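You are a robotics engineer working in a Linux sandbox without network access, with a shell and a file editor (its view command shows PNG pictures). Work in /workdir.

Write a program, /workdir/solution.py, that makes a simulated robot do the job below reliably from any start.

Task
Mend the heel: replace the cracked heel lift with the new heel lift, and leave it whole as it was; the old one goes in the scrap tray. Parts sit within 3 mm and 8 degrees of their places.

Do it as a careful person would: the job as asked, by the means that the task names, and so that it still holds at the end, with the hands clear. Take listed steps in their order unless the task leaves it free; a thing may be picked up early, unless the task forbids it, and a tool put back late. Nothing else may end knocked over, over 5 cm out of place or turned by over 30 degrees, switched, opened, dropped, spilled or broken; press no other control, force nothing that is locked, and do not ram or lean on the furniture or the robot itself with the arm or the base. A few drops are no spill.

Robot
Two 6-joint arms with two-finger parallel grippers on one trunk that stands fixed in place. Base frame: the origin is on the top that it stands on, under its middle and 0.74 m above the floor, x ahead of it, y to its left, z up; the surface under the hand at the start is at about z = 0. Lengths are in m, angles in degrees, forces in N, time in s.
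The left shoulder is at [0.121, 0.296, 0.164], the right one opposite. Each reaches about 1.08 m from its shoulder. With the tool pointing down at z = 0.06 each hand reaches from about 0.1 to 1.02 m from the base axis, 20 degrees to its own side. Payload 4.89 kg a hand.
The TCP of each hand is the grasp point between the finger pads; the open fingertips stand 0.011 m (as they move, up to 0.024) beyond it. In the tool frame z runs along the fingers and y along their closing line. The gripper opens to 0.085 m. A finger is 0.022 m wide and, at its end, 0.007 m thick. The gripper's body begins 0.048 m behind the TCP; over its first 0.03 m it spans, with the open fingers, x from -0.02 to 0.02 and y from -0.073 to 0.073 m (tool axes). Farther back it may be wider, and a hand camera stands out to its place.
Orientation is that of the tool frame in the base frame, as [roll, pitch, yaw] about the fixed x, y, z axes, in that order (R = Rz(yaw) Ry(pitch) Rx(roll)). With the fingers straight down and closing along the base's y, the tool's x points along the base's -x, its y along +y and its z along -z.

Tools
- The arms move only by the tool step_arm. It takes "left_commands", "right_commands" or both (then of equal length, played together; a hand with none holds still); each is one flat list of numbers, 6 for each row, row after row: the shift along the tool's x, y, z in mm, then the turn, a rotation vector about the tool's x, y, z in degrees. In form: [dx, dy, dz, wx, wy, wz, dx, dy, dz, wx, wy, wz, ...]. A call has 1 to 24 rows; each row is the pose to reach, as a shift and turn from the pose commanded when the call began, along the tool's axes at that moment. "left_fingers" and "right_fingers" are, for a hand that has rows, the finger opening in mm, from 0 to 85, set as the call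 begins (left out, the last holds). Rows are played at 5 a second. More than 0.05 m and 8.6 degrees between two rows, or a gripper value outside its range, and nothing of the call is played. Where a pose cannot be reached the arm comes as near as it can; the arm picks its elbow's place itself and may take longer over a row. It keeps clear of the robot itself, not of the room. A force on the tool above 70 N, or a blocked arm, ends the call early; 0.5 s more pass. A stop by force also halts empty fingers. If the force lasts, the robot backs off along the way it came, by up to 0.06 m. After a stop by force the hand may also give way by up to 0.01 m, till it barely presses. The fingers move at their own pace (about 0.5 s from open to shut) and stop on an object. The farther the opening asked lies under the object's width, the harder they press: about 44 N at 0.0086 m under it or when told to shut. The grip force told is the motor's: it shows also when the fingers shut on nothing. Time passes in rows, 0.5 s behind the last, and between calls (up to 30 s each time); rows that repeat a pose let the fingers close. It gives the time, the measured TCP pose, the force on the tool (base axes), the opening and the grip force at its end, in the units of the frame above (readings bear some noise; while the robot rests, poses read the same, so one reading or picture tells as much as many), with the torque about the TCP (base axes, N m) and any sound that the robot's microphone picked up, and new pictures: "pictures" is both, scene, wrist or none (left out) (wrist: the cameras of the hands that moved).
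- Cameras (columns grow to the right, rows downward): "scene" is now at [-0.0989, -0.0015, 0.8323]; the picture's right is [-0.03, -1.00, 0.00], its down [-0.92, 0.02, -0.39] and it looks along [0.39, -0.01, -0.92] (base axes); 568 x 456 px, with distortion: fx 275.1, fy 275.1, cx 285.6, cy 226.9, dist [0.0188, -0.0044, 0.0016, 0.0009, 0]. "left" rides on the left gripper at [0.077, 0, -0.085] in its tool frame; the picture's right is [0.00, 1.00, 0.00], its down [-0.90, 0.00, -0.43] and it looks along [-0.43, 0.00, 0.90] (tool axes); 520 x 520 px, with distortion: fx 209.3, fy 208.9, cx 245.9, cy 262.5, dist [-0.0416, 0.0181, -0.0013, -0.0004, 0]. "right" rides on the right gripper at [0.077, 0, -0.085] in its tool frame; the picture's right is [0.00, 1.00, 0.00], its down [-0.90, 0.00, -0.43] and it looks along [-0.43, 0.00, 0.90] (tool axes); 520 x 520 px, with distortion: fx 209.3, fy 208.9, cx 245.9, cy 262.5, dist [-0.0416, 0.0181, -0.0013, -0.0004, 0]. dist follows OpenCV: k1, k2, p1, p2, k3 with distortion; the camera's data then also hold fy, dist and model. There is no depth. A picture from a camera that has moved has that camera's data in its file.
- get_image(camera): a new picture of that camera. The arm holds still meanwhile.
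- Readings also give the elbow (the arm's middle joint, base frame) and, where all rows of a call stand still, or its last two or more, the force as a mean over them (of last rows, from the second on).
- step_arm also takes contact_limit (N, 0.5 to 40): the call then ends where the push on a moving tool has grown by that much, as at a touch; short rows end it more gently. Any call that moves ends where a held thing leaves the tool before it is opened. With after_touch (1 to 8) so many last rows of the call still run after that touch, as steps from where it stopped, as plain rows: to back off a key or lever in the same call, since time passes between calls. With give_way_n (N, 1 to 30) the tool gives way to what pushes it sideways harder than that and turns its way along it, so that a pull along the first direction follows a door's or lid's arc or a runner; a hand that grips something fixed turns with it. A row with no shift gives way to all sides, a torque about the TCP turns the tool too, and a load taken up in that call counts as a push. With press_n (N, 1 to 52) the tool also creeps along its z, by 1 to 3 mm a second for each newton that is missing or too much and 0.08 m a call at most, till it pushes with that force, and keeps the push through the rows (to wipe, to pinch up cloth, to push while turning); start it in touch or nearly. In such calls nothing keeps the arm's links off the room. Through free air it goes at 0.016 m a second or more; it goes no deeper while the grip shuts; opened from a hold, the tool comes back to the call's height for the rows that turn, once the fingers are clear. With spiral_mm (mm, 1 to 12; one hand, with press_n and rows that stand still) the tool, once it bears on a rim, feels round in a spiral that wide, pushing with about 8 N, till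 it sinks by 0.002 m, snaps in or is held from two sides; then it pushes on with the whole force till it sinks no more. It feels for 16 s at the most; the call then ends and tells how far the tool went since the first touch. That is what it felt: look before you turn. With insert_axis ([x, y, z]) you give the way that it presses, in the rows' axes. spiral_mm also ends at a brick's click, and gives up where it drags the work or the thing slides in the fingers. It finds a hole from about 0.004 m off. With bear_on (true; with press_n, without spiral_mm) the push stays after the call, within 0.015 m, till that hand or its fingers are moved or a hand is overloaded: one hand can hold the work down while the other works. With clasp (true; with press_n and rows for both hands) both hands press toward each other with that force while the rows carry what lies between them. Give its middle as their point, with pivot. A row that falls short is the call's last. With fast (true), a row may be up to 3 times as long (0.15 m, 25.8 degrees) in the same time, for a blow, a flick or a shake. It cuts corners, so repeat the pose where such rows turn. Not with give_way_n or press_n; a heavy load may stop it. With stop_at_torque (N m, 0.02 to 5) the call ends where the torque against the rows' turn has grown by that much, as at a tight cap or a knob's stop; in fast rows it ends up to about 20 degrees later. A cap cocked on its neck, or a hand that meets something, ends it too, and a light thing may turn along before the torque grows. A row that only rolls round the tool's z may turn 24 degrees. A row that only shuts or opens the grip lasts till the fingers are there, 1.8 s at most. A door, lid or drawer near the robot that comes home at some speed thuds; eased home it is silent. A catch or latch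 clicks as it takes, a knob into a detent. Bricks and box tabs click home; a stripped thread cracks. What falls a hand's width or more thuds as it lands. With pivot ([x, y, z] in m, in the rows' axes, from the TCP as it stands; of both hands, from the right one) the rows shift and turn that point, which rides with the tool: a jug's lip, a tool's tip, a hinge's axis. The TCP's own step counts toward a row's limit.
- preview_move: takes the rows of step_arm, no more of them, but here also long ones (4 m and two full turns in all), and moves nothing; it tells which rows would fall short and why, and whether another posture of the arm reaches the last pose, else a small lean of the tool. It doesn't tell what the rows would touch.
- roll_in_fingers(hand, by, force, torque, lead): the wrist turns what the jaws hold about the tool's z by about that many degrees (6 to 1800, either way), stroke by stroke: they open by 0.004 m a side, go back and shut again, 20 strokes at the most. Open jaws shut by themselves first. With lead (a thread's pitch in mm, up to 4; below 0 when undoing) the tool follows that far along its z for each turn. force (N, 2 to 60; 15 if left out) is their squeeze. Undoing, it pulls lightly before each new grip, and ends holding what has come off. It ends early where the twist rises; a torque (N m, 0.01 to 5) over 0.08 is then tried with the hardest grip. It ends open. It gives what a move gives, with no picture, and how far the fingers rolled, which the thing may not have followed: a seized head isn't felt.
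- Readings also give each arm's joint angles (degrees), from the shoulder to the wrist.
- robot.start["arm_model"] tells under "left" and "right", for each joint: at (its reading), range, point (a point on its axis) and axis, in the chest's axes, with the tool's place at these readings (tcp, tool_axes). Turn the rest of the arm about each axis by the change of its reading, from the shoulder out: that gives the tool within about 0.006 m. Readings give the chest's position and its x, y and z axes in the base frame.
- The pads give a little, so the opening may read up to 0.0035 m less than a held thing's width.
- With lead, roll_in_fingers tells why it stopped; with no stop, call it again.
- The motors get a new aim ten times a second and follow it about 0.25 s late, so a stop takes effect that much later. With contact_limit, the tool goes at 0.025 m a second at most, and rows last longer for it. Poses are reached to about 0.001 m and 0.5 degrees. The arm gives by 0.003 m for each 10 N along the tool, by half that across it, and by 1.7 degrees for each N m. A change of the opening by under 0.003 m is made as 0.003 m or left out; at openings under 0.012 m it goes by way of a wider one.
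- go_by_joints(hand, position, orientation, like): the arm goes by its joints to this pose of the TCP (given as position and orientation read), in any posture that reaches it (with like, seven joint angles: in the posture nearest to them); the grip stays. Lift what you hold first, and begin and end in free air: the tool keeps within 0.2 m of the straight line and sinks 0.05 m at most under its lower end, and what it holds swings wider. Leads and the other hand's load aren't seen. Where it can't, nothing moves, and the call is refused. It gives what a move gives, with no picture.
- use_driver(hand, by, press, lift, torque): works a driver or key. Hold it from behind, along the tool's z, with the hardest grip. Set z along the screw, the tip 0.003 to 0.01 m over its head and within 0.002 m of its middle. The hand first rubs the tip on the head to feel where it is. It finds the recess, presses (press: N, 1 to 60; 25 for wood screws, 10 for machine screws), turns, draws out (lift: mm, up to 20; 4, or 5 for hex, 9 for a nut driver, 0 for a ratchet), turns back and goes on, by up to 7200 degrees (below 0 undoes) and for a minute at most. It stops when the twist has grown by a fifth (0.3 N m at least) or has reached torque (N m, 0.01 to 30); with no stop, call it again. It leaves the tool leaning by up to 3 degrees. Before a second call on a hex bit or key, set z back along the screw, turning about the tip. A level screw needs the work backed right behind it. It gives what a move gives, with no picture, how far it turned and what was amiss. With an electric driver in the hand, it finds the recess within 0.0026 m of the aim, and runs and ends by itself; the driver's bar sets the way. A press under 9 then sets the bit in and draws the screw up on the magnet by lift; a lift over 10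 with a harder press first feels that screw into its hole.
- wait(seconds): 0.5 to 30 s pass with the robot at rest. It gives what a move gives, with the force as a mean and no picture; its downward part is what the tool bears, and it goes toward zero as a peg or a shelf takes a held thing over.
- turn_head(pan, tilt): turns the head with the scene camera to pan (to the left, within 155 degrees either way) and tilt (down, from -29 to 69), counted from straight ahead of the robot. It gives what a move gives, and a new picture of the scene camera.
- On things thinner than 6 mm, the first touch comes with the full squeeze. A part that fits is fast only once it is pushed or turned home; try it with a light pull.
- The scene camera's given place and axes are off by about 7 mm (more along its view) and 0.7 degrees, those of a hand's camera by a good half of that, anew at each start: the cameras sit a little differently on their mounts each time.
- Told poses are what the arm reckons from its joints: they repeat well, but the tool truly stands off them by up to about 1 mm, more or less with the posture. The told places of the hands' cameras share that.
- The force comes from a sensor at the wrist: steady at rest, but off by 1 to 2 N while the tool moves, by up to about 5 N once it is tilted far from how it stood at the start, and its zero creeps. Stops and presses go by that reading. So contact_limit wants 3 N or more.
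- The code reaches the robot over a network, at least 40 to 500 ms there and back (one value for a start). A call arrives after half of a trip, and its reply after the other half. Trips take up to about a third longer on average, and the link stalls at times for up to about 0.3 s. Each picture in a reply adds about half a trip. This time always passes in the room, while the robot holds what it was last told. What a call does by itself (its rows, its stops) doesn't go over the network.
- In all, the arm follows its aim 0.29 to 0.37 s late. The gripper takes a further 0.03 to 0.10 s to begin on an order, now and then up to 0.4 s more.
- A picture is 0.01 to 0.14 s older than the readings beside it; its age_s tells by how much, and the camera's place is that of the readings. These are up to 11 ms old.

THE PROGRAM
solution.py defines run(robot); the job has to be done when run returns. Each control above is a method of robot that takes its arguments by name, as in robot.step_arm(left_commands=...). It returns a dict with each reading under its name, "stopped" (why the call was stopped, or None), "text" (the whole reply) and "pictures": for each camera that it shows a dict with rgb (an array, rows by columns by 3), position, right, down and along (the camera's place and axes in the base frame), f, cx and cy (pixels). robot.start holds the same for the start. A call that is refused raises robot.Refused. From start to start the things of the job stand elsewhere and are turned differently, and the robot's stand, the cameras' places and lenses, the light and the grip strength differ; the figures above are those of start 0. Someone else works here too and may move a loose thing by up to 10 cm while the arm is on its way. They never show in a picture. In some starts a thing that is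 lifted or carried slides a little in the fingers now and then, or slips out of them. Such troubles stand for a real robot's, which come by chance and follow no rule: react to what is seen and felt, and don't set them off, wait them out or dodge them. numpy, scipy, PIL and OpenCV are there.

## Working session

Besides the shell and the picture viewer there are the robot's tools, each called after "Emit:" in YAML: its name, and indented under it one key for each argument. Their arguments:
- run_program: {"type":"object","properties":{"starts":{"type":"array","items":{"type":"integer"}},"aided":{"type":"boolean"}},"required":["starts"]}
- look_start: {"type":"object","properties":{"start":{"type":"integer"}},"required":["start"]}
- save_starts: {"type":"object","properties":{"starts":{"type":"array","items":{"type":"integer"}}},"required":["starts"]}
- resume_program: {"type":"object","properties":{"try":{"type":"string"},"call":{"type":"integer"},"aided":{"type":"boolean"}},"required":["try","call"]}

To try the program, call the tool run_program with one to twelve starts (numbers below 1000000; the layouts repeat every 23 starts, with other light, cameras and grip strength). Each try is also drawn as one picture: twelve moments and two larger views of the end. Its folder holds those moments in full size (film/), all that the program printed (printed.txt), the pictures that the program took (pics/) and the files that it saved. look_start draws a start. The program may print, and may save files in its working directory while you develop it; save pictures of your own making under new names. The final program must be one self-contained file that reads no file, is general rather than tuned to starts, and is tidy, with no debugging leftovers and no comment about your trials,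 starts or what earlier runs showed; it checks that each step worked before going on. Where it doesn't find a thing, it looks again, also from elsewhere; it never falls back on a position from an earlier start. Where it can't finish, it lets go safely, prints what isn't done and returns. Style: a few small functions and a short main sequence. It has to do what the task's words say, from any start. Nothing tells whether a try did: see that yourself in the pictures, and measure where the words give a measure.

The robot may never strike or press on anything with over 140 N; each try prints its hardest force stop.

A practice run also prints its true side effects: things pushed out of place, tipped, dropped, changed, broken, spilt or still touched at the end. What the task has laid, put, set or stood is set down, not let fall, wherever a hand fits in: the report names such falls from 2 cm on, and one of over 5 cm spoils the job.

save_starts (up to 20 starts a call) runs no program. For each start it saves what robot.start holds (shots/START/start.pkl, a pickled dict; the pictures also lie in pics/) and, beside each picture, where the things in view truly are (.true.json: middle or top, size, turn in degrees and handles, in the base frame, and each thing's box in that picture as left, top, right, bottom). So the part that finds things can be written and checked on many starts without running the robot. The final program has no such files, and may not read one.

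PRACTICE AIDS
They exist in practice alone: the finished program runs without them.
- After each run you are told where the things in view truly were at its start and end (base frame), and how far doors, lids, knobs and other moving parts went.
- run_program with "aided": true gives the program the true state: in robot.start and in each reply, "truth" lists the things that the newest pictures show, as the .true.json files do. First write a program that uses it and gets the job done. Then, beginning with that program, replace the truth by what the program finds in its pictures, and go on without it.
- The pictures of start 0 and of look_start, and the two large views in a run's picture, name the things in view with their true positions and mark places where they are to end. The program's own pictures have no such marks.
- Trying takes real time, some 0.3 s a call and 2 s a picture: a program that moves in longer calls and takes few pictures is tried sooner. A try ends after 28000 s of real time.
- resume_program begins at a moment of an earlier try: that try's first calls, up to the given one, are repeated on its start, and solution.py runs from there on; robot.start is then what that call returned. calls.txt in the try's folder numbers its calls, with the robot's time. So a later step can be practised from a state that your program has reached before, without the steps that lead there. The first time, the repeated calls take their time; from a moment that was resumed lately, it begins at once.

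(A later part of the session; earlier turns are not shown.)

```bash
cd /workdir; cat src/e_find.py src/f_job.py src/z_dev.py
```

```text
# ---------------------------------------------------------------- finding

TABLE_SPOTS = [(0.42, 0.50), (0.40, 0.15), (0.40, -0.15), (0.20, -0.18), (0.22, 0.10)]


def viewpoints(bench, arm, spot, heights=(0.24, 0.34)):
    """Poses from which the hand's camera faces a point; open views and short ways come first."""
    def camera_side(yaw):
        return tool_axes([0, 0, 0, yaw, 0])[:, 0]

    def hidden(pose):
        camera = np.r_[pose[:3] + 0.077 * camera_side(pose[3]) + 0.085 * UP, 0]
        sight = np.linspace(np.r_[spot[:2], 0, 0.04], camera, 25)[None, 6:]
        return min(gap_to_box(sight, box)[0] for box in boxes) < 0

    boxes = bench.boxes()
    poses = np.array([arm.unwound(shifted(np.r_[spot[:2], z, yaw, 0], back * camera_side(yaw)))
                      for z, back, yaw in product(heights, (0, 0.08), arm.pose[3] + np.arange(0, 360, 45))])
    poses = poses[bench.gauge(arm)(hand_balls(0.085), poses) > 0.025]
    return sorted(poses, key=lambda pose: hidden(pose) + pose[2] + np.linalg.norm((pose - arm.pose) * TRAVEL))


def look_around(bench, arm, spots, each=1, **options):
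    """Yield views of the given spots from above, noting where the mat is bare."""
    for spot in spots:
        for pose in viewpoints(bench, arm, spot, **options)[:3 * each:3]:
            travel(bench, arm, pose)
            view = arm.look()
            bench.bare = np.maximum(bench.bare, view.shows([MAT], table_grid(0.0))[0])
            yield view


def survey(bench):
    """Find the shoe and the leaflet, and see roughly where the tray and the new lift lie."""
    first = [View(picture) for picture in bench.robot.start["pictures"].values()]
    views = list(look_around(bench, bench.left, TABLE_SPOTS))
    match_new = partial(match_plate, name=NEW, grid=table_grid(THICKNESS / 2))
    matches = {name: max(map(match, views + first), key=lambda found: found[0])
               for name, match in ((SHOE, match_shoe), (TRAY, match_tray), (NEW, match_new))}
    matches[LEAFLET] = match_leaflet(bench.bare)
    if matches[SHOE][0] < 0.6:
        raise Setback("the shoe is not seen")
    bench.places = {name: place for name, (_, place) in matches.items()}
    bench.lost = {TRAY, NEW}


def sight_tip(view, near):
    grid = level_grid(near[:2], (0.06, 0.06), near[2] - 0.002, 0.001)
    guess = match_plate(view, TIP, grid, near[3] + np.arange(-12, 13, 3))[1]
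    share, place = fit_plate(view, TIP, shifted(guess, 0.002 * UP), np.array([0.01, 0.01, 0.01, 10, 0, 0]))
    return place if share > 0.7 else None


def touch_top(bench):
    """Bring the shut fingertips down on the rubber tip; gives the height at which they meet it."""
    arm, top = bench.left, bench.places[SHOE]
    reach = finger_reach(0.015)
    pose = arm.unwound(np.r_[top[:3] + reach * UP, top[3] + 180, 0])
    travel(bench, arm, backed_off(pose, 0.025))
    arm.stay(opening=0.015)
    arm.reach(backed_off(pose, 0.014), stride=0.005, contact_limit=8)
    if not arm.feel(backed_off(pose, -0.009), force=4, stride=0.001):
        raise Setback("the top of the heel is not felt")
    return arm.pose[2] - reach


def gauge_heel(bench):
    """Measure the heel's place from several sides, and with it how the hand's camera sits."""
    arm, heel = bench.left, bench.places[SHOE]
    views, places = [], []
    for height, aside, turn in ((0.09, 0, -120), (0.05, 0, -120), (0.05, 0, -60), (0.07, 0.04, 0),
                                (0.1, 0, 0), (0.045, 0, 0)):
        pose = arm.unwound(np.r_[to_base(heel, (0, aside, height)), heel[3] + 180 + turn, 0])
        if bench.gauge(arm)(hand_balls(0.085), pose)[0] < 0.015:
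            continue
        travel(bench, arm, pose)
        view = arm.look()
        place = sight_tip(view, place_at(heel[0], heel[1], HEEL_HEIGHT, heel[3]))
        if place is not None:
            views.append(view)
            places.append(place)
            heel = bench.places[SHOE] = place_at(place[0], place[1], HEEL_HEIGHT, place[3])
    if len(views) < 4:
        raise Setback("the rubber tip is not seen from enough sides")
    sightings = [(view, find_edges(view, TIP, place, 2)) for view, place in zip(views, places)]
    _, bench.places[SHOE], _ = calibrate(sightings, heel, HEEL_HEIGHT)
    mount, heel, error = calibrate(sightings, heel, touch_top(bench))
    arm.reach(backed_off(arm.pose, 0.02))
    if error > 0.6:
        raise Setback("the views of the heel do not agree")
    arm.mount, bench.places[SHOE] = mount, heel


def sight_plate(bench, view, name, grid):
    """A plate's place on the mat or in the tray, if this view shows it on the grid."""
    taken = [bench.places[other] for other in WIDTH
             if other != name and other in bench.places and other not in bench.lost]
    score, guess = match_plate(view, name, grid, taken=taken)
    if score < 0.4:
        return None
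    freedom = np.array([0.01, 0.01, 0.001, 20, 0, 0])
    fits = [fit_plate(view, name, place_at(*guess[:2], guess[2] + THICKNESS / 2, guess[3] + turn), freedom)
            for turn in (0, 90, 180, 270)]
    share, place = max(fits, key=lambda fit: fit[0])
    return place if share + score > 1.3 else None


def search(bench, arm, name, sight):
    """Look for a thing where it was last known to be, then all over the table."""
    last = bench.places[name]
    for spots, each in (([last], 2), (sorted(TABLE_SPOTS, key=lambda spot: apart(np.array(spot), last)), 1)):
        for view in look_around(bench, arm, spots, each):
            place = sight(view)
            if place is not None:
                bench.places[name] = place
                bench.lost.discard(name)
                return
    raise Setback(f"the {name} is not seen")


def sight_tray(view, least=0.68):
    score, place = match_tray(view)
    return place if score > least else None


def sight_load(arm, expected):
    """The place of the held plate, which may have slid along the pads or tipped between them."""
    name, view = arm.load.name, arm.look()
    freedom = np.array([0.004, 0.001, 0.002, 1, 3, 0])
    guesses = [np.r_[to_base(expected, (along, 0, 0)), expected[3:]] for along in (0, -0.004, 0.004)]
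    share, place = max((fit_plate(view, name, guess, freedom) for guess in guesses), key=lambda fit: fit[0])
    return place if share > 0.7 else None


# ---------------------------------------------------------------- handling

def grip_gap(gauges, name, place, grip, play=0.007):
    """The room for gripping a plate at a place and for the last of the way there."""
    pose = grip_pose(name, place, grip)
    hand = hand_balls(open_width(name, grip, play))
    if place[2] > 2 * TRAY_RIM:
        hand = hand[hand[:, 2] < -0.025]
    else:
        hand = np.vstack([hand, load_balls(Load(name, grip))])
    return gauges[grip.arm](hand, np.array([backed_off(pose, by) for by in (0, 0.02, 0.04)])).min()


def gauges_of(bench):
    return {arm: bench.gauge(arm) for arm in (bench.left, bench.right)}


def choose_grip(bench, name, place, wanted):
    """One of the wanted grips if there is room for it, else the squarest that has room."""
    gap_of = partial(grip_gap, gauges_of(bench), name, place)
    turns = (0, 180) if name in bench.stack else range(0, 360, 15)
    others = sorted(map(Grip._make, product((bench.left, bench.right), turns, (0, 15, -15, 30, -30, 45, -42, 60))),
                    key=lambda g: abs(g.lean) + 40 * (g.turn % 90 > 0) + 5 * (g.turn % 180 > 0)
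                    + 50 * (g.arm is bench.right))
    grip = roomiest(wanted, gap_of, 0.012, 0.009) or roomiest(wanted + others, gap_of, 0.016)
    if grip is None:
        raise Setback(f"there is no room to grip the {name}")
    return grip


def close_on(name, place, grip):
    arm = grip.arm
    arm.reach(grip_pose(name, place, grip), stride=0.005, contact_limit=8)
    arm.stay(4, opening=WIDTH[name] - 0.014)
    if not WIDTH[name] - 0.0036 < arm.read("opening") < grip_width(name, grip) + 0.002:
        raise Setback(f"the fingers have not closed on the {name}")
    arm.load = Load(name, grip)


def over_pins(bench):
    """The place of a plate that hangs just clear of the pins."""
    return shifted(bench.layer(0), (PIN_LENGTH + 0.012) * UP)


def draw_off(bench, name, wanted):
    """Draw the top plate of the heel off its pins."""
    place = bench.layer(len(bench.stack) - 1)
    grip = choose_grip(bench, name, place, wanted)
    above = grip_pose(name, over_pins(bench), grip)
    travel(bench, grip.arm, shifted(above, 0.01 * UP))
    grip.arm.reach(above, opening=open_width(name, grip, 0.007))
    close_on(name, place, grip)
    bench.stack.remove(name)
    bench.places[name] = place
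    grip.arm.reach(shifted(above, 0.01 * UP), stride=0.003)


def pick_up(bench, name, wanted):
    """Pick up a loose plate, with a last look from close by."""
    for _ in range(5):
        if name in bench.lost:
            search(bench, bench.left, name, partial(sight_plate, bench, name=name, grid=table_grid(0.005, 0.003)))
        expected = bench.places[name]
        grip = choose_grip(bench, name, expected, wanted)
        grip.arm.stay(1, opening=open_width(name, grip, 0.007))
        travel(bench, grip.arm, backed_off(grip_pose(name, expected, grip)))
        grid = level_grid(expected[:2], (0.15, 0.15), expected[2] - THICKNESS / 2, 0.0015)
        place = sight_plate(bench, grip.arm.look(), name, grid)
        if place is None:
            bench.lost.add(name)
            continue
        place[2] = THICKNESS + TRAY_FLOOR * in_tray(bench, place, 0.0)
        bench.places[name] = place
        if apart(place, expected) < 0.012 and abs(wrap(place[3] - expected[3])) < 8:
            grip.arm.reach(backed_off(grip_pose(name, place, grip), 0.025))
            close_on(name, place, grip)
            grip.arm.reach(shifted(backed_off(grip.arm.pose), 0.004 * UP), stride=0.01)
            return
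    raise Setback(f"the {name} is not where it was seen")


def let_go(bench, place):
    """Open the fingers around a plate that has been set down, and back away from it."""
    name, grip = bench.load
    grip.arm.load = None
    grip.arm.stay(3, opening=min(grip.arm.read("opening") + 0.01, 0.085))
    bench.places[name] = place
    grip.arm.reach(backed_off(grip.arm.pose, 0.045), stride=0.012)


def lay_down(bench, place):
    """Lower the held plate until it is borne, and let go of it there."""
    name, grip = bench.load
    pose = grip_pose(name, place, grip)
    touched = (grip.arm.feel(shifted(backed_off(pose, 0.006), 0.006 * UP), stride=0.005)
               or grip.arm.feel(shifted(pose, -0.008 * UP), force=4, stride=0.0015))
    if not touched or grip.arm.pose[2] > pose[2] + 0.009:
        grip.arm.reach(backed_off(pose))
        bench.bare[np.linalg.norm(table_grid(0.0) - place[:3], axis=-1) < 0.05] = 0
        raise Setback(f"the {name} is not borne where it should be")
    let_go(bench, place)


def free_place(bench, next_grip):
    """A bare place nearby where the held plate can be set down and taken again in the next grip."""
    name, grip = bench.load
    grid = table_grid(THICKNESS)
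    bare = bench.bare > 0.5
    for other in (WIDTH.keys() | {TRAY}) & bench.places.keys() - {name} - set(bench.stack):
        bare &= np.linalg.norm(grid - bench.places[other][:3], axis=-1) > (0.085 if other == TRAY else 0.04)
    spots = grid[::5, ::5][ndimage.distance_transform_edt(np.pad(bare, 1), 0.004)[1:-1:5, 1:-1:5] > 0.075]
    hand = grip.arm.pose
    places = sorted((place_at(*spot, hand[3] - 180 - grip.turn + turn) for spot in spots for turn in (0, 60, -60)),
                    key=lambda place: apart(place, hand) + 0.002 * abs(place[3] + 180 + grip.turn - hand[3]))
    gauges = gauges_of(bench)
    place = roomiest(places, lambda p: min(grip_gap(gauges, name, p, g) for g in {grip, next_grip}), 0.035)
    if place is None:
        raise Setback(f"there is no room to set the {name} down")
    return place


def put_aside(bench, next_grip):
    name, grip = bench.load
    place = free_place(bench, next_grip)
    travel(bench, grip.arm, backed_off(grip_pose(name, place, grip)))
    lay_down(bench, place)


def take(bench, name, wanted):
    """Get a plate into one of the wanted grips, by way of the open mat if it lies awkwardly."""
    for _ in range(3):
        if not bench.load:
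            (draw_off if name in bench.stack else pick_up)(bench, name, wanted)
        if bench.load.name == name and bench.load.grip in wanted:
            return
        put_aside(bench, wanted[0])
    raise Setback(f"the {name} cannot be gripped as needed")


# ---------------------------------------------------------------- the steps of the job

def set_aside(bench, name):
    take(bench, name, [bench.fitting_grip])
    put_aside(bench, bench.fitting_grip)


def in_tray(bench, place, margin):
    tray = bench.places[TRAY]
    x, y, _ = (place[:3] - tray[:3]) @ axes_of(tray)
    return box_outline(TRAY_HALF, x, y) < -margin


def tray_place(bench, grip):
    """The room there is, and the best place, for laying the cracked lift in the tray."""
    tray, gauges = on_mat(bench.places[TRAY]), gauges_of(bench)
    offsets = sorted(product((0, 0.018, -0.018), (0, 0.01, -0.01)), key=np.linalg.norm)
    yaws = sorted(tray[3] + np.arange(0, 360, 22.5), key=lambda yaw: abs(wrap(yaw - bench.places[SHOE][3])))
    places = [place_at(*to_base(tray, (x, y, TRAY_FLOOR + THICKNESS)), yaw) for x, y in offsets for yaw in yaws]
    gap_of = partial(grip_gap, gauges, CRACKED, grip=grip, play=0.005)
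    place = roomiest(places, gap_of, 0.01, -2)
    return min(gap_of(place), 0.01), place


def scrap(bench):
    """Lay the cracked lift in the scrap tray."""
    if TRAY in bench.lost:
        search(bench, bench.load.grip.arm if bench.load else bench.left, TRAY, sight_tray)
    grips = [Grip(arm, turn, lean) for arm in (bench.left, bench.right) for lean in (0, 20, -20) for turn in (0, 180)]
    room = {grip: tray_place(bench, grip)[0] for grip in grips}
    take(bench, CRACKED, [grip for grip in grips if room[grip] > max(room.values()) - 0.002])
    grip = bench.load.grip
    for _ in range(4):
        gap, place = tray_place(bench, grip)
        if gap < 0.001:
            raise Setback("there is no room over the scrap tray")
        travel(bench, grip.arm, backed_off(grip_pose(CRACKED, place, grip), 0.05))
        expected, tray = bench.places[TRAY], sight_tray(grip.arm.look(), 0.45)
        if tray is None or apart(tray, expected) > 0.02:
            search(bench, grip.arm, TRAY, sight_tray)
            continue
        bench.places[TRAY] = tray
        if apart(tray, expected) < 0.005:
            lay_down(bench, place)
            return
    raise Setback("the scrap tray is not where it was seen")


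def carried(pose, place, target):
    """The tool pose that brings a plate, held in the fitting grip at pose, from place to target."""
    turned = np.r_[pose[:3], pose[3] + wrap(target[3] - place[3]), pose[4] - (target[4] - place[4])]
    hold = (place[:3] - pose[:3]) @ tool_axes(pose)
    return np.r_[target[:3] - tool_axes(turned) @ hold, turned[3:]]


def line_up(bench, name):
    """Bring the held plate over the pins by sight; gives the tool pose for that."""
    arm, target = bench.left, over_pins(bench)
    aim = grip_pose(name, target, bench.fitting_grip)
    travel(bench, arm, shifted(aim, 0.012 * UP))
    for _ in range(4):
        seen = sight_load(arm, shifted(target, arm.pose[:3] - aim[:3]))
        if seen is None:
            break
        before, aim = aim, carried(arm.pose, seen, target)
        steady = np.linalg.norm(arm.pose[:3] - before[:3]) < 0.003 and apart(aim, before) < 0.0007
        if steady:
            return aim
        arm.reach(aim, stride=0.005, contact_limit=8)
    put_aside(bench, bench.fitting_grip)
    raise Setback(f"the {name} does not sit well in the fingers")


def fit_on(bench, name):
    """Thread a plate on the pins, down to the one below."""
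    arm = bench.left
    take(bench, name, [bench.fitting_grip])
    above = line_up(bench, name)
    place = bench.layer(len(bench.stack))
    seated = shifted(above, place[:3] - over_pins(bench)[:3])
    arm.reach(shifted(above, -0.008 * UP))
    for nudge in (dict(force=14), dict(force=14, spiral_mm=4), None):
        arm.feel(shifted(arm.pose, (seated[2] - 0.005 - arm.pose[2]) * UP), force=6)
        if nudge and arm.pose[2] > seated[2] + 0.002:
            arm.press(**nudge)
        if arm.pose[2] < seated[2] + (0.004 if name == TIP else 0.002):
            bench.stack.append(name)
            let_go(bench, place)
            return
    arm.reach(shifted(arm.pose, (above[2] - arm.pose[2]) * UP), stride=0.004)
    raise Setback(f"the {name} does not go down on the pins")


def press_home(bench):
    """Press the rubber tip until it snaps on, and check that the heel is as high as it was."""
    arm = bench.left
    touch_top(bench)
    snapped = arm.press(35) or arm.press(52, rows=12)
    height = touch_top(bench)
    arm.reach(backed_off(arm.pose))
    if abs(height - bench.places[SHOE][2]) > (0.0015 if snapped else 0.001):
        raise Setback("the heel is not as high as it was")


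def recover(bench):
    """After a setback: note a plate that has left the fingers, and free an empty hand."""
    for arm in (bench.left, bench.right):
        load, arm.load = arm.load, None
        arm.stay()
        if load and arm.read("opening") > WIDTH[load.name] - 0.006:
            arm.load = load
            continue
        if load:
            bench.places[load.name] = place_at(*arm.pose[:4])
            bench.lost.add(load.name)
        if arm.pose[2] < 0.21:
            arm.stay(opening=max(min(arm.read("opening") + 0.006, 0.085), 0.068))
            arm.move(backed_off(arm.pose), stride=0.01, contact_limit=15)


def attempt(bench, what, step):
    for _ in range(6):
        try:
            step(bench)
            return True
        except (Setback, bench.robot.Refused) as setback:
            print(f"{what}: {setback}")
            recover(bench)
    return False


def run(robot):
    bench = Bench(robot)
    steps = [("find the things", survey), ("measure the heel", gauge_heel)]
    steps += [(f"set the {name} aside", partial(set_aside, name=name)) for name in (TIP, NARROW, MEDIUM)]
    steps += [(f"lay the {CRACKED} in the {TRAY}", scrap)]
    steps += [(f"fit the {name}", partial(fit_on, name=name)) for name in (NEW, MEDIUM, NARROW, TIP)]
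    steps += [(f"press the {TIP} home", press_home)]
    while steps and attempt(bench, *steps[0]):
        steps.pop(0)
    print("Not done: " + "; ".join(what for what, _ in steps) if steps else "The heel is mended.")


# ======== development logging
import pickle, time as _time
np.set_printoptions(suppress=True, linewidth=200, precision=4)
_LOG = []
def _f(v):
    if isinstance(v, np.ndarray) and v.ndim == 1 and len(v) in (5, 6): return '[' + ' '.join('%.1f' % x for x in np.r_[v[:3] * 1000, v[3:]]) + ']'
    if isinstance(v, Grip): return f'G({v.arm.side[0]},{v.turn},{v.lean})'
    if isinstance(v, (tuple, list)): return '(' + ', '.join(_f(x) for x in v[:6]) + ')'
    if isinstance(v, (float, np.floating)): return '%.4g' % v
    if v is None or isinstance(v, (str, bool, int, np.bool_)): return str(v)
    return '.'
_N = [0]
_play = Arm.play
def _play2(self, rows, opening=None, **o):
    _N[0] += 1
    try: return _play(self, rows, opening, **o)
    finally:
        r = self.reply
        extra = [l for l in r['text'].split('\n') if not l.startswith(('left_', 'right_', 't:', 'chest', 'head', 'left joints', 'right joints', 'stops so'))]
        extra = [l.replace('the force on the tool changed by as much as was asked; the commanded pose now lies on the row\'s line, as far along as the tool got', 'TOUCH') for l in extra]
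        print(f'   #{_N[0]} {self.side[0]} t={r["t"]}', _f(self.pose), 'F', r[self.side + '_force'], 'o', r[self.side + '_opening'], o or '', extra or '')
Arm.play = _play2
def _look(self):
    _N[0] += 1
    r = self.robot.get_image(camera=self.side)
    T = {t['name']: t for t in r.get('truth') or []}
    _LOG.append(dict(pic=r['pictures'][self.side], mount=self.mount.copy(), pose=self.pose, truth=T, n=_N[0], side=self.side, load=self.load and self.load.name))
    print(f'   #{_N[0]} LOOK {len(_LOG) - 1}', {k[:3]: (*[round(1000 * x) for x in t['centre']], t['yaw'], t['tilt']) for k, t in T.items() if k in WIDTH or k == TRAY} or '')
    return View(r['pictures'][self.side], self.mount)
Arm.look = _look
def _wrap(name):
    if name not in globals(): return
    fn = globals()[name]
    def g(*a, **k):
        t = _time.process_time(); out = fn(*a, **k); t = _time.process_time() - t
        print('  ', name, ' '.join(s for s in map(_f, list(a) + list(k.values())) if s != '.' and name != 'fit_plate'), '->', _f(out), '(%.1fs)' % t if t > 1 else '')
        return out
    globals()[name] = g
for _n in 'match_shoe match_tray match_leaflet match_plate fit_plate sight_tip touch_top sight_plate sight_load choose_grip free_place line_up calibrate'.split(): _wrap(_n)
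_attempt = attempt
def attempt(bench, what, step):
    print('STEP', what); return _attempt(bench, what, step)
_run = run
def run(robot):
    try: _run(robot)
    finally: pickle.dump(_LOG, open('log.pkl', 'wb'))
```

```bash
cd /workdir; cut -c1-220 runs/008_start17/printed.txt | head -170
```

```text
STEP find the things
   #1 r t=3.6 [104.8 -125.0 710.0 39.9 -0.3] F [-0.1, 0.6, -0.2] o 0.0853  
   #2 l t=5.0 [419.8 499.9 339.4 -0.0 -0.1] F [0.4, 0.0, -0.1] o 0.0853  
   #3 LOOK 0 {'new': (227, -112, 5, 31.0, 0), 'med': (280, 210, 150, -90.0, 0), 'nar': (280, 210, 160, -90.0, 0), 'rub': (280, 210, 170, -90.0, 0), 'cra': (280, 210, 140, -90.0, 0)}
   #4 l t=7.8 [342.8 206.1 339.8 -45.2 0.4] F [0.0, 0.1, 0.0] o 0.0853  
   #5 LOOK 1 {'new': (227, -112, 5, 31.0, 0), 'med': (280, 210, 150, -90.0, 0), 'nar': (280, 210, 160, -90.0, 0), 'rub': (280, 210, 170, -90.0, 0), 'cra': (280, 210, 140, -90.0, 0)}
   #6 l t=10.6 [401.6 -69.7 341.2 -89.8 -0.2] F [0.3, 1.0, -0.1] o 0.0853  
   #7 LOOK 2 {'new': (227, -112, 5, 31.0, 0), 'med': (280, 210, 150, -90.0, 0), 'nar': (280, 210, 160, -90.0, 0), 'rub': (280, 210, 170, -90.0, 0), 'cra': (280, 210, 140, -90.0, 0), 'scr': (454, -152, 13, -112.0, 0)}
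   #8 l t=13.0 [256.0 -122.6 339.3 -135.0 0.1] F [0.2, 0.5, -0.9] o 0.0853  
   #9 LOOK 3 {'new': (227, -112, 5, 31.0, 0), 'med': (280, 210, 150, -90.0, 0), 'nar': (280, 210, 160, -90.0, 0), 'rub': (280, 210, 170, -90.0, 0), 'cra': (280, 210, 140, -90.0, 0), 'scr': (454, -152, 13, -112.0, 0)}
   #10 l t=15.5 [220.2 100.7 340.1 -134.9 -0.1] F [0.6, -0.4, -0.1] o 0.0853  
   #11 LOOK 4 {'new': (227, -112, 5, 31.0, 0), 'med': (280, 210, 150, -90.0, 0), 'nar': (280, 210, 160, -90.0, 0), 'rub': (280, 210, 170, -90.0, 0), 'cra': (280, 210, 140, -90.0, 0)}
   match_shoe  -> (0.4284, [306.0 312.0 170.0 45.0 0.0 0.0]) 
   match_shoe  -> (0.7669, [282.0 204.0 170.0 -90.0 0.0 0.0]) 
   match_shoe  -> (0.5902, [162.0 -4.0 170.0 35.0 0.0 0.0]) 
   match_shoe  -> (0.4317, [126.0 -32.0 170.0 25.0 0.0 0.0]) 
   match_shoe  -> (0.772, [278.0 208.0 170.0 -90.0 0.0 0.0]) 
   match_shoe  -> (0.6903, [282.0 208.0 170.0 -90.0 0.0 0.0]) 
   match_shoe  -> (0.8317, [282.0 208.0 170.0 -90.0 0.0 0.0]) 
   match_shoe  -> (0.4862, [282.0 200.0 170.0 125.0 0.0 0.0]) 
   match_tray  -> (0.2037, [426.0 376.0 17.5 15.0 0.0 0.0]) 
   match_tray  -> (0.6076, [466.0 -148.0 17.5 -25.0 0.0 0.0]) 
   match_tray  -> (0.7685, [450.0 -160.0 17.5 70.0 0.0 0.0]) 
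   match_tray  -> (0.8309, [450.0 -156.0 17.5 70.0 0.0 0.0]) 
   match_tray  -> (0.6946, [454.0 -140.0 17.5 -25.0 0.0 0.0]) 
   match_tray  -> (0.6764, [458.0 -144.0 17.5 70.0 0.0 0.0]) 
   match_tray  -> (0.7345, [458.0 -160.0 17.5 70.0 0.0 0.0]) 
   match_tray  -> (0.241, [274.0 168.0 17.5 65.0 0.0 0.0]) 
   match_plate new heel lift -> (0.3349, [606.0 100.0 5.0 -110.0 0.0 0.0]) 
   match_plate new heel lift -> (0.4541, [634.0 296.0 5.0 -70.0 0.0 0.0]) 
   match_plate new heel lift -> (0.8669, [222.0 -120.0 5.0 40.0 0.0 0.0]) 
   match_plate new heel lift -> (0.8935, [222.0 -112.0 5.0 30.0 0.0 0.0]) 
   match_plate new heel lift -> (0.6755, [218.0 -120.0 5.0 40.0 0.0 0.0]) 
   match_plate new heel lift -> (0.8559, [234.0 -108.0 5.0 30.0 0.0 0.0]) 
   match_plate new heel lift -> (0.9055, [226.0 -116.0 5.0 30.0 0.0 0.0]) 
   match_plate new heel lift -> (0.517, [258.0 28.0 5.0 -10.0 0.0 0.0]) 
   match_leaflet  -> (0.5769, [466.0 220.0 0.0 -78.0 0.0 0.0]) 
STEP measure the heel
   #12 l t=25.7 [282.3 207.8 260.1 -30.0 0.0] F [-0.4, 0.0, -0.6] o 0.0853  
   #13 LOOK 5 {'new': (227, -112, 5, 31.0, 0), 'med': (280, 210, 150, -90.0, 0), 'nar': (280, 210, 160, -90.0, 0), 'rub': (280, 210, 170, -90.0, 0), 'cra': (280, 210, 140, -90.0, 0)}
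   match_plate rubber heel tip -> (0.7019, [284.0 206.0 173.0 -90.0 0.0 0.0]) 
   fit_plate  -> (1, [284.5 205.8 173.8 -89.9 0.0 0.0]) 
   sight_tip [282.0 208.0 175.0 -90.0 0.0 0.0] -> [284.5 205.8 173.8 -89.9 0.0 0.0] 
   #14 l t=27.2 [284.9 205.8 225.4 -30.1 0.0] F [0.2, 0.6, -0.2] o 0.0853  
   #15 LOOK 6 {'new': (227, -112, 5, 31.0, 0), 'med': (280, 210, 150, -90.0, 0), 'nar': (280, 210, 160, -90.0, 0), 'rub': (280, 210, 170, -90.0, 0), 'cra': (280, 210, 140, -90.0, 0)}
   match_plate rubber heel tip -> (0.6452, [284.5 206.8 173.0 -86.9 0.0 0.0]) 
   fit_plate  -> (0.942, [284.4 206.6 175.0 -90.0 0.0 0.0]) 
   sight_tip [284.5 205.8 175.0 -89.9 0.0 0.0] -> [284.4 206.6 175.0 -90.0 0.0 0.0] 
   #16 l t=30.0 [284.4 206.4 225.0 30.0 -0.2] F [0.1, 0.6, -0.2] o 0.0853  
   #17 LOOK 7 {'new': (227, -112, 5, 31.0, 0), 'med': (280, 210, 150, -90.0, 0), 'nar': (280, 210, 160, -90.0, 0), 'rub': (280, 210, 170, -90.0, 0), 'cra': (280, 210, 140, -90.0, 0)}
   match_plate rubber heel tip -> (0.6132, [287.4 212.6 173.0 -93.0 0.0 0.0]) 
   fit_plate  -> (0.9565, [285.0 211.2 175.8 -90.2 0.0 0.0]) 
   sight_tip [284.4 206.6 175.0 -90.0 0.0 0.0] -> [285.0 211.2 175.8 -90.2 0.0 0.0] 
   #18 l t=32.8 [324.2 211.2 244.9 89.9 0.2] F [-0.8, 0.0, -0.7] o 0.0853  
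   #19 LOOK 8 {'new': (227, -112, 5, 31.0, 0), 'med': (280, 210, 150, -90.0, 0), 'nar': (280, 210, 160, -90.0, 0), 'rub': (280, 210, 170, -90.0, 0), 'cra': (280, 210, 140, -90.0, 0)}
   match_plate rubber heel tip -> (0.844, [281.0 215.2 173.0 -90.2 0.0 0.0]) 
   fit_plate  -> (1, [281.0 215.5 174.5 -89.7 0.0 0.0]) 
   sight_tip [285.0 211.2 175.0 -90.2 0.0 0.0] -> [281.0 215.5 174.5 -89.7 0.0 0.0] 
   #20 l t=34.3 [281.5 215.4 274.9 90.3 -0.2] F [0.1, 0.2, -0.9] o 0.0853  
   #21 LOOK 9 {'new': (227, -112, 5, 31.0, 0), 'med': (280, 210, 150, -90.0, 0), 'nar': (280, 210, 160, -90.0, 0), 'rub': (280, 210, 170, -90.0, 0), 'cra': (280, 210, 140, -90.0, 0)}
   match_plate rubber heel tip -> (0.8559, [282.0 215.5 173.0 -89.7 0.0 0.0]) 
   fit_plate  -> (1, [281.9 215.8 172.9 -90.3 0.0 0.0]) 
   sight_tip [281.0 215.5 175.0 -89.7 0.0 0.0] -> [281.9 215.8 172.9 -90.3 0.0 0.0] 
   #22 l t=35.8 [281.9 215.7 220.1 89.4 0.2] F [0.3, 0.4, -0.5] o 0.0853  
   #23 LOOK 10 {'new': (227, -112, 5, 31.0, 0), 'med': (280, 210, 150, -90.0, 0), 'nar': (280, 210, 160, -90.0, 0), 'rub': (280, 210, 170, -90.0, 0), 'cra': (280, 210, 140, -90.0, 0)}
   match_plate rubber heel tip -> (0.8979, [280.9 215.8 173.0 -87.3 0.0 0.0]) 
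   fit_plate  -> (0.9855, [281.1 215.3 174.6 -90.3 0.0 0.0]) 
   sight_tip [281.9 215.8 175.0 -90.3 0.0 0.0] -> [281.1 215.3 174.6 -90.3 0.0 0.0] 
   calibrate ((., (., ., ., .)), (., (., ., ., .)), (., (., ., ., .)), (., (., ., ., .)), (., (., ., ., .)), (., (., ., ., .))) [281.1 215.3 175.0 -90.3 0.0 0.0] 0.175 -> ([-1.3 -4.9 -2.2 -0.1 0.8 -0.4], [280.3 209.8 175
   #24 l t=37.1 [279.7 210.4 224.3 90.5 -0.3] F [1.0, 0.3, -0.4] o 0.0853  
   #25 l t=38.7 [279.7 210.4 224.2 90.5 -0.3] F [0.6, 0.2, -0.7] o 0.0151  
   #26 l t=40.0 [280.7 209.6 213.2 90.5 0.2] F [-0.2, -0.1, -0.3] o 0.0151 {'contact_limit': 8} 
   #27 l t=44.0 [280.5 209.4 199.4 90.5 0.2] F [0.4, 0.1, 0.5] o 0.0151 {'contact_limit': 4} ['stopped in row 17 (left hand): TOUCH']
   touch_top  -> 0.1749 
   calibrate ((., (., ., ., .)), (., (., ., ., .)), (., (., ., ., .)), (., (., ., ., .)), (., (., ., ., .)), (., (., ., ., .))) [281.1 215.3 175.0 -90.3 0.0 0.0] 0.1749 -> ([-1.3 -4.9 -2.1 -0.1 0.8 -0.4], [280.3 209.8 17
   #28 l t=45.0 [280.6 209.3 219.2 90.5 0.3] F [-0.2, 0.3, -0.8] o 0.0151  
STEP set the rubber heel tip aside
   choose_grip rubber heel tip [280.3 209.8 174.9 -89.5 0.0 0.0] (G(l,0,0)) -> G(l,0,0) 
   #29 l t=46.0 [280.7 207.4 217.6 90.5 -0.3] F [-0.2, 0.5, -1.0] o 0.0151  
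   #30 l t=47.6 [279.8 206.5 206.4 90.5 0.2] F [0.5, 0.2, -0.4] o 0.0601  
   #31 l t=49.2 [280.3 206.6 188.3 90.5 -0.3] F [0.1, 0.2, 0.2] o 0.0601 {'contact_limit': 8} 
   #32 l t=51.0 [279.8 206.5 188.4 90.7 -0.3] F [-3.4, 0.6, 0.6] o 0.0456  
   #33 l t=53.8 [280.6 207.2 216.6 90.8 0.2] F [-0.4, 1.1, -0.8] o 0.0456  ['heard: pop']
   free_place G(l,0,0) -> [122.0 180.0 10.0 -89.2 0.0 0.0] 
   #34 l t=55.3 [200.7 201.0 240.2 90.3 0.2] F [0.4, 0.0, -0.8] o 0.0456  
   #35 l t=57.3 [121.7 176.9 63.4 90.8 -0.1] F [0.4, 1.0, -0.2] o 0.0456  
   #36 l t=59.2 [122.3 176.5 36.1 90.8 -0.1] F [-0.2, 0.3, -0.4] o 0.0456 {'contact_limit': 5} 
   #37 l t=62.0 [122.5 177.4 25.7 90.8 -0.1] F [-0.3, -0.3, 0.2] o 0.0456 {'contact_limit': 4} ["left hand out of reach, approached as far as the arm can: row 10 (row 10: the arm would meet the robot's body; short by 0.0
   #38 l t=63.2 [122.0 176.9 63.8 90.8 0.2] F [0.0, 0.1, -0.9] o 0.0456  
set the rubber heel tip aside: the rubber heel tip is not borne where it should be
   #39 l t=64.4 [122.0 176.7 63.8 90.8 0.2] F [0.2, -0.1, -0.8] o 0.0456  
   #40 r t=65.6 [104.9 -124.6 709.8 39.9 -0.2] F [-0.4, 0.3, -0.3] o 0.0853  
   free_place G(l,0,0) -> [-18.0 180.0 10.0 -29.2 0.0 0.0] 
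   #41 l t=71.0 [199.7 199.9 240.0 -58.9 0.2] F [-0.3, 0.0, -1.2] o 0.0456  
   #42 l t=76.2 [-15.6 178.7 63.8 -209.1 -0.2] F [0.8, 0.1, -0.6] o 0.0456  
   #43 l t=78.1 [-15.8 178.3 36.1 -209.1 0.2] F [-0.1, 0.1, 0.3] o 0.0456 {'contact_limit': 5} 
   #44 l t=81.1 [-14.9 178.3 23.8 -209.6 0.1] F [0.0, -0.5, -0.3] o 0.0456 {'contact_limit': 4} ["left hand out of reach, approached as far as the arm can: row 11 (row 11: the arm would meet the robot's body; short by 0.
   #45 l t=82.3 [-15.8 179.2 63.5 -209.1 0.1] F [0.5, -0.1, -1.4] o 0.0456  
set the rubber heel tip aside: the rubber heel tip is not borne where it should be
   #46 l t=83.5 [-15.6 178.8 63.7 -209.1 0.1] F [0.4, 0.1, -1.3] o 0.0456  
   #47 r t=84.7 [104.9 -124.6 709.8 39.9 -0.2] F [0.0, 0.6, -0.6] o 0.0853  
   free_place G(l,0,0) -> [122.0 -180.0 10.0 -389.1 0.0 0.0] 
   #48 l t=87.5 [200.9 50.7 239.5 -209.1 -0.1] F [0.2, 0.3, -0.9] o 0.0456  
   #49 l t=90.1 [124.6 -181.3 63.7 -209.1 -0.1] F [0.5, -0.4, -1.0] o 0.0456  
   #50 l t=92.1 [124.8 -182.2 36.1 -209.1 0.3] F [0.5, 0.7, -0.3] o 0.0456 {'contact_limit': 5} 
   #51 l t=95.1 [124.7 -181.3 23.1 -209.1 -0.2] F [0.3, 0.3, 0.3] o 0.0456 {'contact_limit': 4} ['stopped in row 12 (left hand): TOUCH']
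   #52 l t=96.7 [124.7 -181.3 23.1 -209.1 -0.2] F [0.5, 0.4, -0.8] o 0.0556  
   #53 l t=98.3 [124.6 -181.6 68.5 -209.1 -0.3] F [0.3, -0.5, -0.6] o 0.0556  
STEP set the narrow heel lift aside
   choose_grip narrow heel lift [280.3 209.8 164.9 -89.5 0.0 0.0] (G(l,0,0)) -> G(l,0,0) 
   #54 l t=103.5 [199.0 50.5 340.1 -59.0 -0.4] F [0.4, -0.3, -0.8] o 0.0556  
   #55 l t=108.7 [281.0 206.9 216.9 90.3 0.0] F [0.3, 0.0, -0.4] o 0.0556  
   #56 l t=110.3 [280.1 206.7 206.3 90.2 0.0] F [0.8, 0.0, 0.4] o 0.0636  
   #57 l t=112.3 [280.4 206.7 177.9 90.7 0.0] F [0.5, -0.4, -0.3] o 0.0636 {'contact_limit': 8} 
   #58 l t=114.1 [280.3 206.7 178.0 90.7 0.0] F [-0.2, -0.8, 0.6] o 0.0487  
   #59 l t=117.5 [280.0 206.5 215.5 90.7 0.0] F [0.2, 0.3, -0.7] o 0.0487  
   free_place G(l,0,0) -> [302.0 500.0 10.0 -89.3 0.0 0.0] 
   #60 l t=118.7 [279.9 206.5 240.1 90.7 0.0] F [0.8, 0.2, -0.8] o 0.0487  
   #61 l t=120.5 [330.3 350.3 240.8 90.6 -0.3] F [0.7, -0.2, -0.3] o 0.0487  
   #62 l t=122.7 [302.5 497.1 63.1 90.6 0.2] F [1.0, -0.6, -0.5] o 0.0487  
   #63 l t=124.7 [302.4 496.8 34.8 90.6 -0.2] F [0.8, 0.0, 0.0] o 0.0487 {'contact_limit': 5} 
   #64 l t=127.8 [302.0 496.7 23.0 90.6 -0.1] F [0.9, -0.2, 2.1] o 0.0487 {'contact_limit': 4} ["left hand out of reach, approached as far as the arm can: row 12 (row 12: the arm would meet the robot's body; short by 0.0
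   #65 l t=129.0 [301.9 496.5 62.4 91.1 0.2] F [1.0, 0.0, -1.0] o 0.0487  
set the narrow heel lift aside: the narrow heel lift is not borne where it should be
   #66 l t=130.3 [301.9 496.6 62.3 91.1 0.1] F [0.6, 0.2, -0.7] o 0.0487  
   #67 r t=131.5 [104.9 -124.7 709.8 39.9 -0.2] F [-0.4, 0.5, -0.3] o 0.0853  
   free_place G(l,0,0) -> [262.0 620.0 10.0 -88.9 0.0 0.0] 
   #68 l t=133.1 [262.1 617.6 62.9 91.1 0.1] F [0.6, -0.5, -0.1] o 0.0487  
   #69 l t=135.1 [262.1 617.0 35.9 91.1 0.1] F [1.0, -0.1, -0.3] o 0.0487 {'contact_limit': 5} 
   #70 l t=138.0 [262.1 617.3 23.0 91.1 0.1] F [1.3, -0.3, 0.7] o 0.0487 {'contact_limit': 4} ['stopped in row 11 (left hand): TOUCH']
   #71 l t=139.6 [262.1 617.2 23.0 91.1 0.1] F [1.0, -0.4, 0.1] o 0.0584  
   #72 l t=141.1 [262.2 616.6 67.9 91.1 -0.0] F [0.9, -0.1, -0.5] o 0.0584  
STEP set the medium heel lift aside
   choose_grip medium heel lift [280.3 209.8 154.9 -89.5 0.0 0.0] (G(l,0,0)) -> G(l,0,0) 
   #73 l t=143.4 [329.3 499.3 240.0 90.6 -0.2] F [0.8, -0.4, -0.6] o 0.0584  
   #74 l t=146.1 [280.2 207.0 240.4 90.6 -0.1] F [1.2, -0.1, -1.0] o 0.0584  
   #75 l t=147.1 [280.4 206.8 215.7 90.6 -0.0] F [0.7, 0.1, 0.0] o 0.0584  
   #76 l t=148.8 [280.7 206.9 205.7 90.6 -0.0] F [0.9, -0.8, 0.2] o 0.0664  
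   #77 l t=151.1 [280.3 206.7 167.3 90.6 -0.1] F [1.3, -0.6, -0.6] o 0.0664 {'contact_limit': 8} 
   #78 l t=152.9 [280.3 206.7 167.4 90.1 0.0] F [1.1, -0.3, 0.6] o 0.0517  
   #79 l t=157.1 [281.0 206.9 215.6 90.6 -0.0] F [0.8, -0.2, -0.8] o 0.0517  
   free_place G(l,0,0) -> [382.0 600.0 10.0 -89.4 0.0 0.0] 
   #80 l t=158.4 [279.8 206.8 240.2 90.6 0.0] F [0.5, -0.1, -0.4] o 0.0517  
   #81 l t=160.2 [329.8 350.4 239.5 90.6 0.0] F [1.1, 0.0, -0.8] o 0.0517  
   #82 l t=162.7 [381.1 596.3 61.7 90.6 -0.0] F [0.6, -1.0, -0.1] o 0.0517  
   #83 l t=164.7 [382.1 596.9 34.7 90.6 -0.0] F [0.8, -0.2, -0.5] o 0.0517 {'contact_limit': 5} 
   #84 l t=167.7 [382.6 597.2 22.7 90.6 -0.0] F [0.6, 0.1, 0.3] o 0.0517 {'contact_limit': 4} ['stopped in row 11 (left hand): TOUCH']
   #85 l t=169.2 [382.6 597.2 22.7 90.6 -0.0] F [0.6, -0.1, -0.2] o 0.0615  
   #86 l t=170.8 [382.3 596.8 67.8 90.6 -0.0] F [1.0, 0.3, -0.3] o 0.0615  
STEP lay the cracked heel lift in the scrap tray
   #87 l t=173.7 [329.1 501.2 240.1 23.2 -0.4] F [0.7, -0.3, -0.5] o 0.0615  
   #88 l t=178.1 [393.3 -100.9 240.3 -44.5 0.2] F [1.0, -0.7, -0.1] o 0.0615  
   #89 LOOK 11 {'new': (227, -112, 5, 31.0, 0), 'med': (383, 601, 5, -90.0, 0), 'nar': (262, 621, 5, -89.0, 0), 'rub': (122, -180, 5, -30.0, 0), 'cra': (280, 210, 140, -90.0, 0), 'scr': (454, -152, 13, -112.0, 0)}
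   match_tray  -> (0.7196, [458.0 -156.0 17.5 70.0 0.0 0.0]) 
   choose_grip cracked heel lift [280.3 209.8 144.9 -89.5 0.0 0.0] (G(l,0,0), G(l,180,0), G(l,0,20), G(l,180,20), G(l,0,-20), G(l,180,-20)) -> G(l,0,15) 
   #90 l t=183.4 [280.1 201.7 239.2 90.8 15.6] F [1.3, -0.6, 0.0] o 0.0615  
   #91 l t=184.4 [279.8 201.3 217.3 90.2 14.7] F [0.6, -0.1, 0.2] o 0.0615  
   #92 l t=185.3 [280.1 201.6 206.7 90.7 15.1] F [1.0, -1.1, -0.3] o 0.0695  
   #93 l t=188.1 [280.9 201.5 159.5 90.3 15.1] F [0.5, -0.6, -0.2] o 0.0695 {'contact_limit': 8} 
   #94 l t=189.9 [280.4 201.3 159.6 90.3 15.1] F [-2.5, 0.1, 1.0] o 0.0548  
   #95 l t=194.7 [280.8 201.9 217.1 90.7 15.1] F [0.8, -0.8, -1.7] o 0.0548  
   free_place G(l,0,0) -> [502.0 580.0 10.0 -89.3 0.0 0.0] 
   #96 l t=198.1 [330.9 499.3 341.7 90.7 14.9] F [1.0, -1.1, -0.7] o 0.0548  
   #97 l t=200.9 [502.4 581.5 63.1 90.8 14.9] F [0.2, -1.1, -0.1] o 0.0548  
   #98 l t=202.8 [502.2 573.6 36.2 90.7 14.9] F [0.9, -0.6, -0.6] o 0.0548 {'contact_limit': 5} 
   #99 l t=205.7 [502.9 572.2 24.9 90.7 15.0] F [0.8, -0.6, 0.4] o 0.0548 {'contact_limit': 4} ['stopped in row 11 (left hand): TOUCH']
   #100 l t=207.2 [502.9 572.3 24.9 90.7 15.0] F [1.0, -0.6, 0.0] o 0.0655  
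   #101 l t=208.8 [502.2 583.8 68.6 90.7 15.0] F [0.4, -0.6, -0.6] o 0.0655  
   choose_grip cracked heel lift [502.0 580.0 10.0 -89.3 0.0 0.0] (G(l,0,0), G(l,180,0), G(l,0,20), G(l,180,20), G(l,0,-20), G(l,180,-20)) -> G(l,0,0) 
   #102 l t=210.5 [502.2 583.8 68.7 90.7 15.0] F [0.8, -0.9, -0.7] o 0.0695  
```

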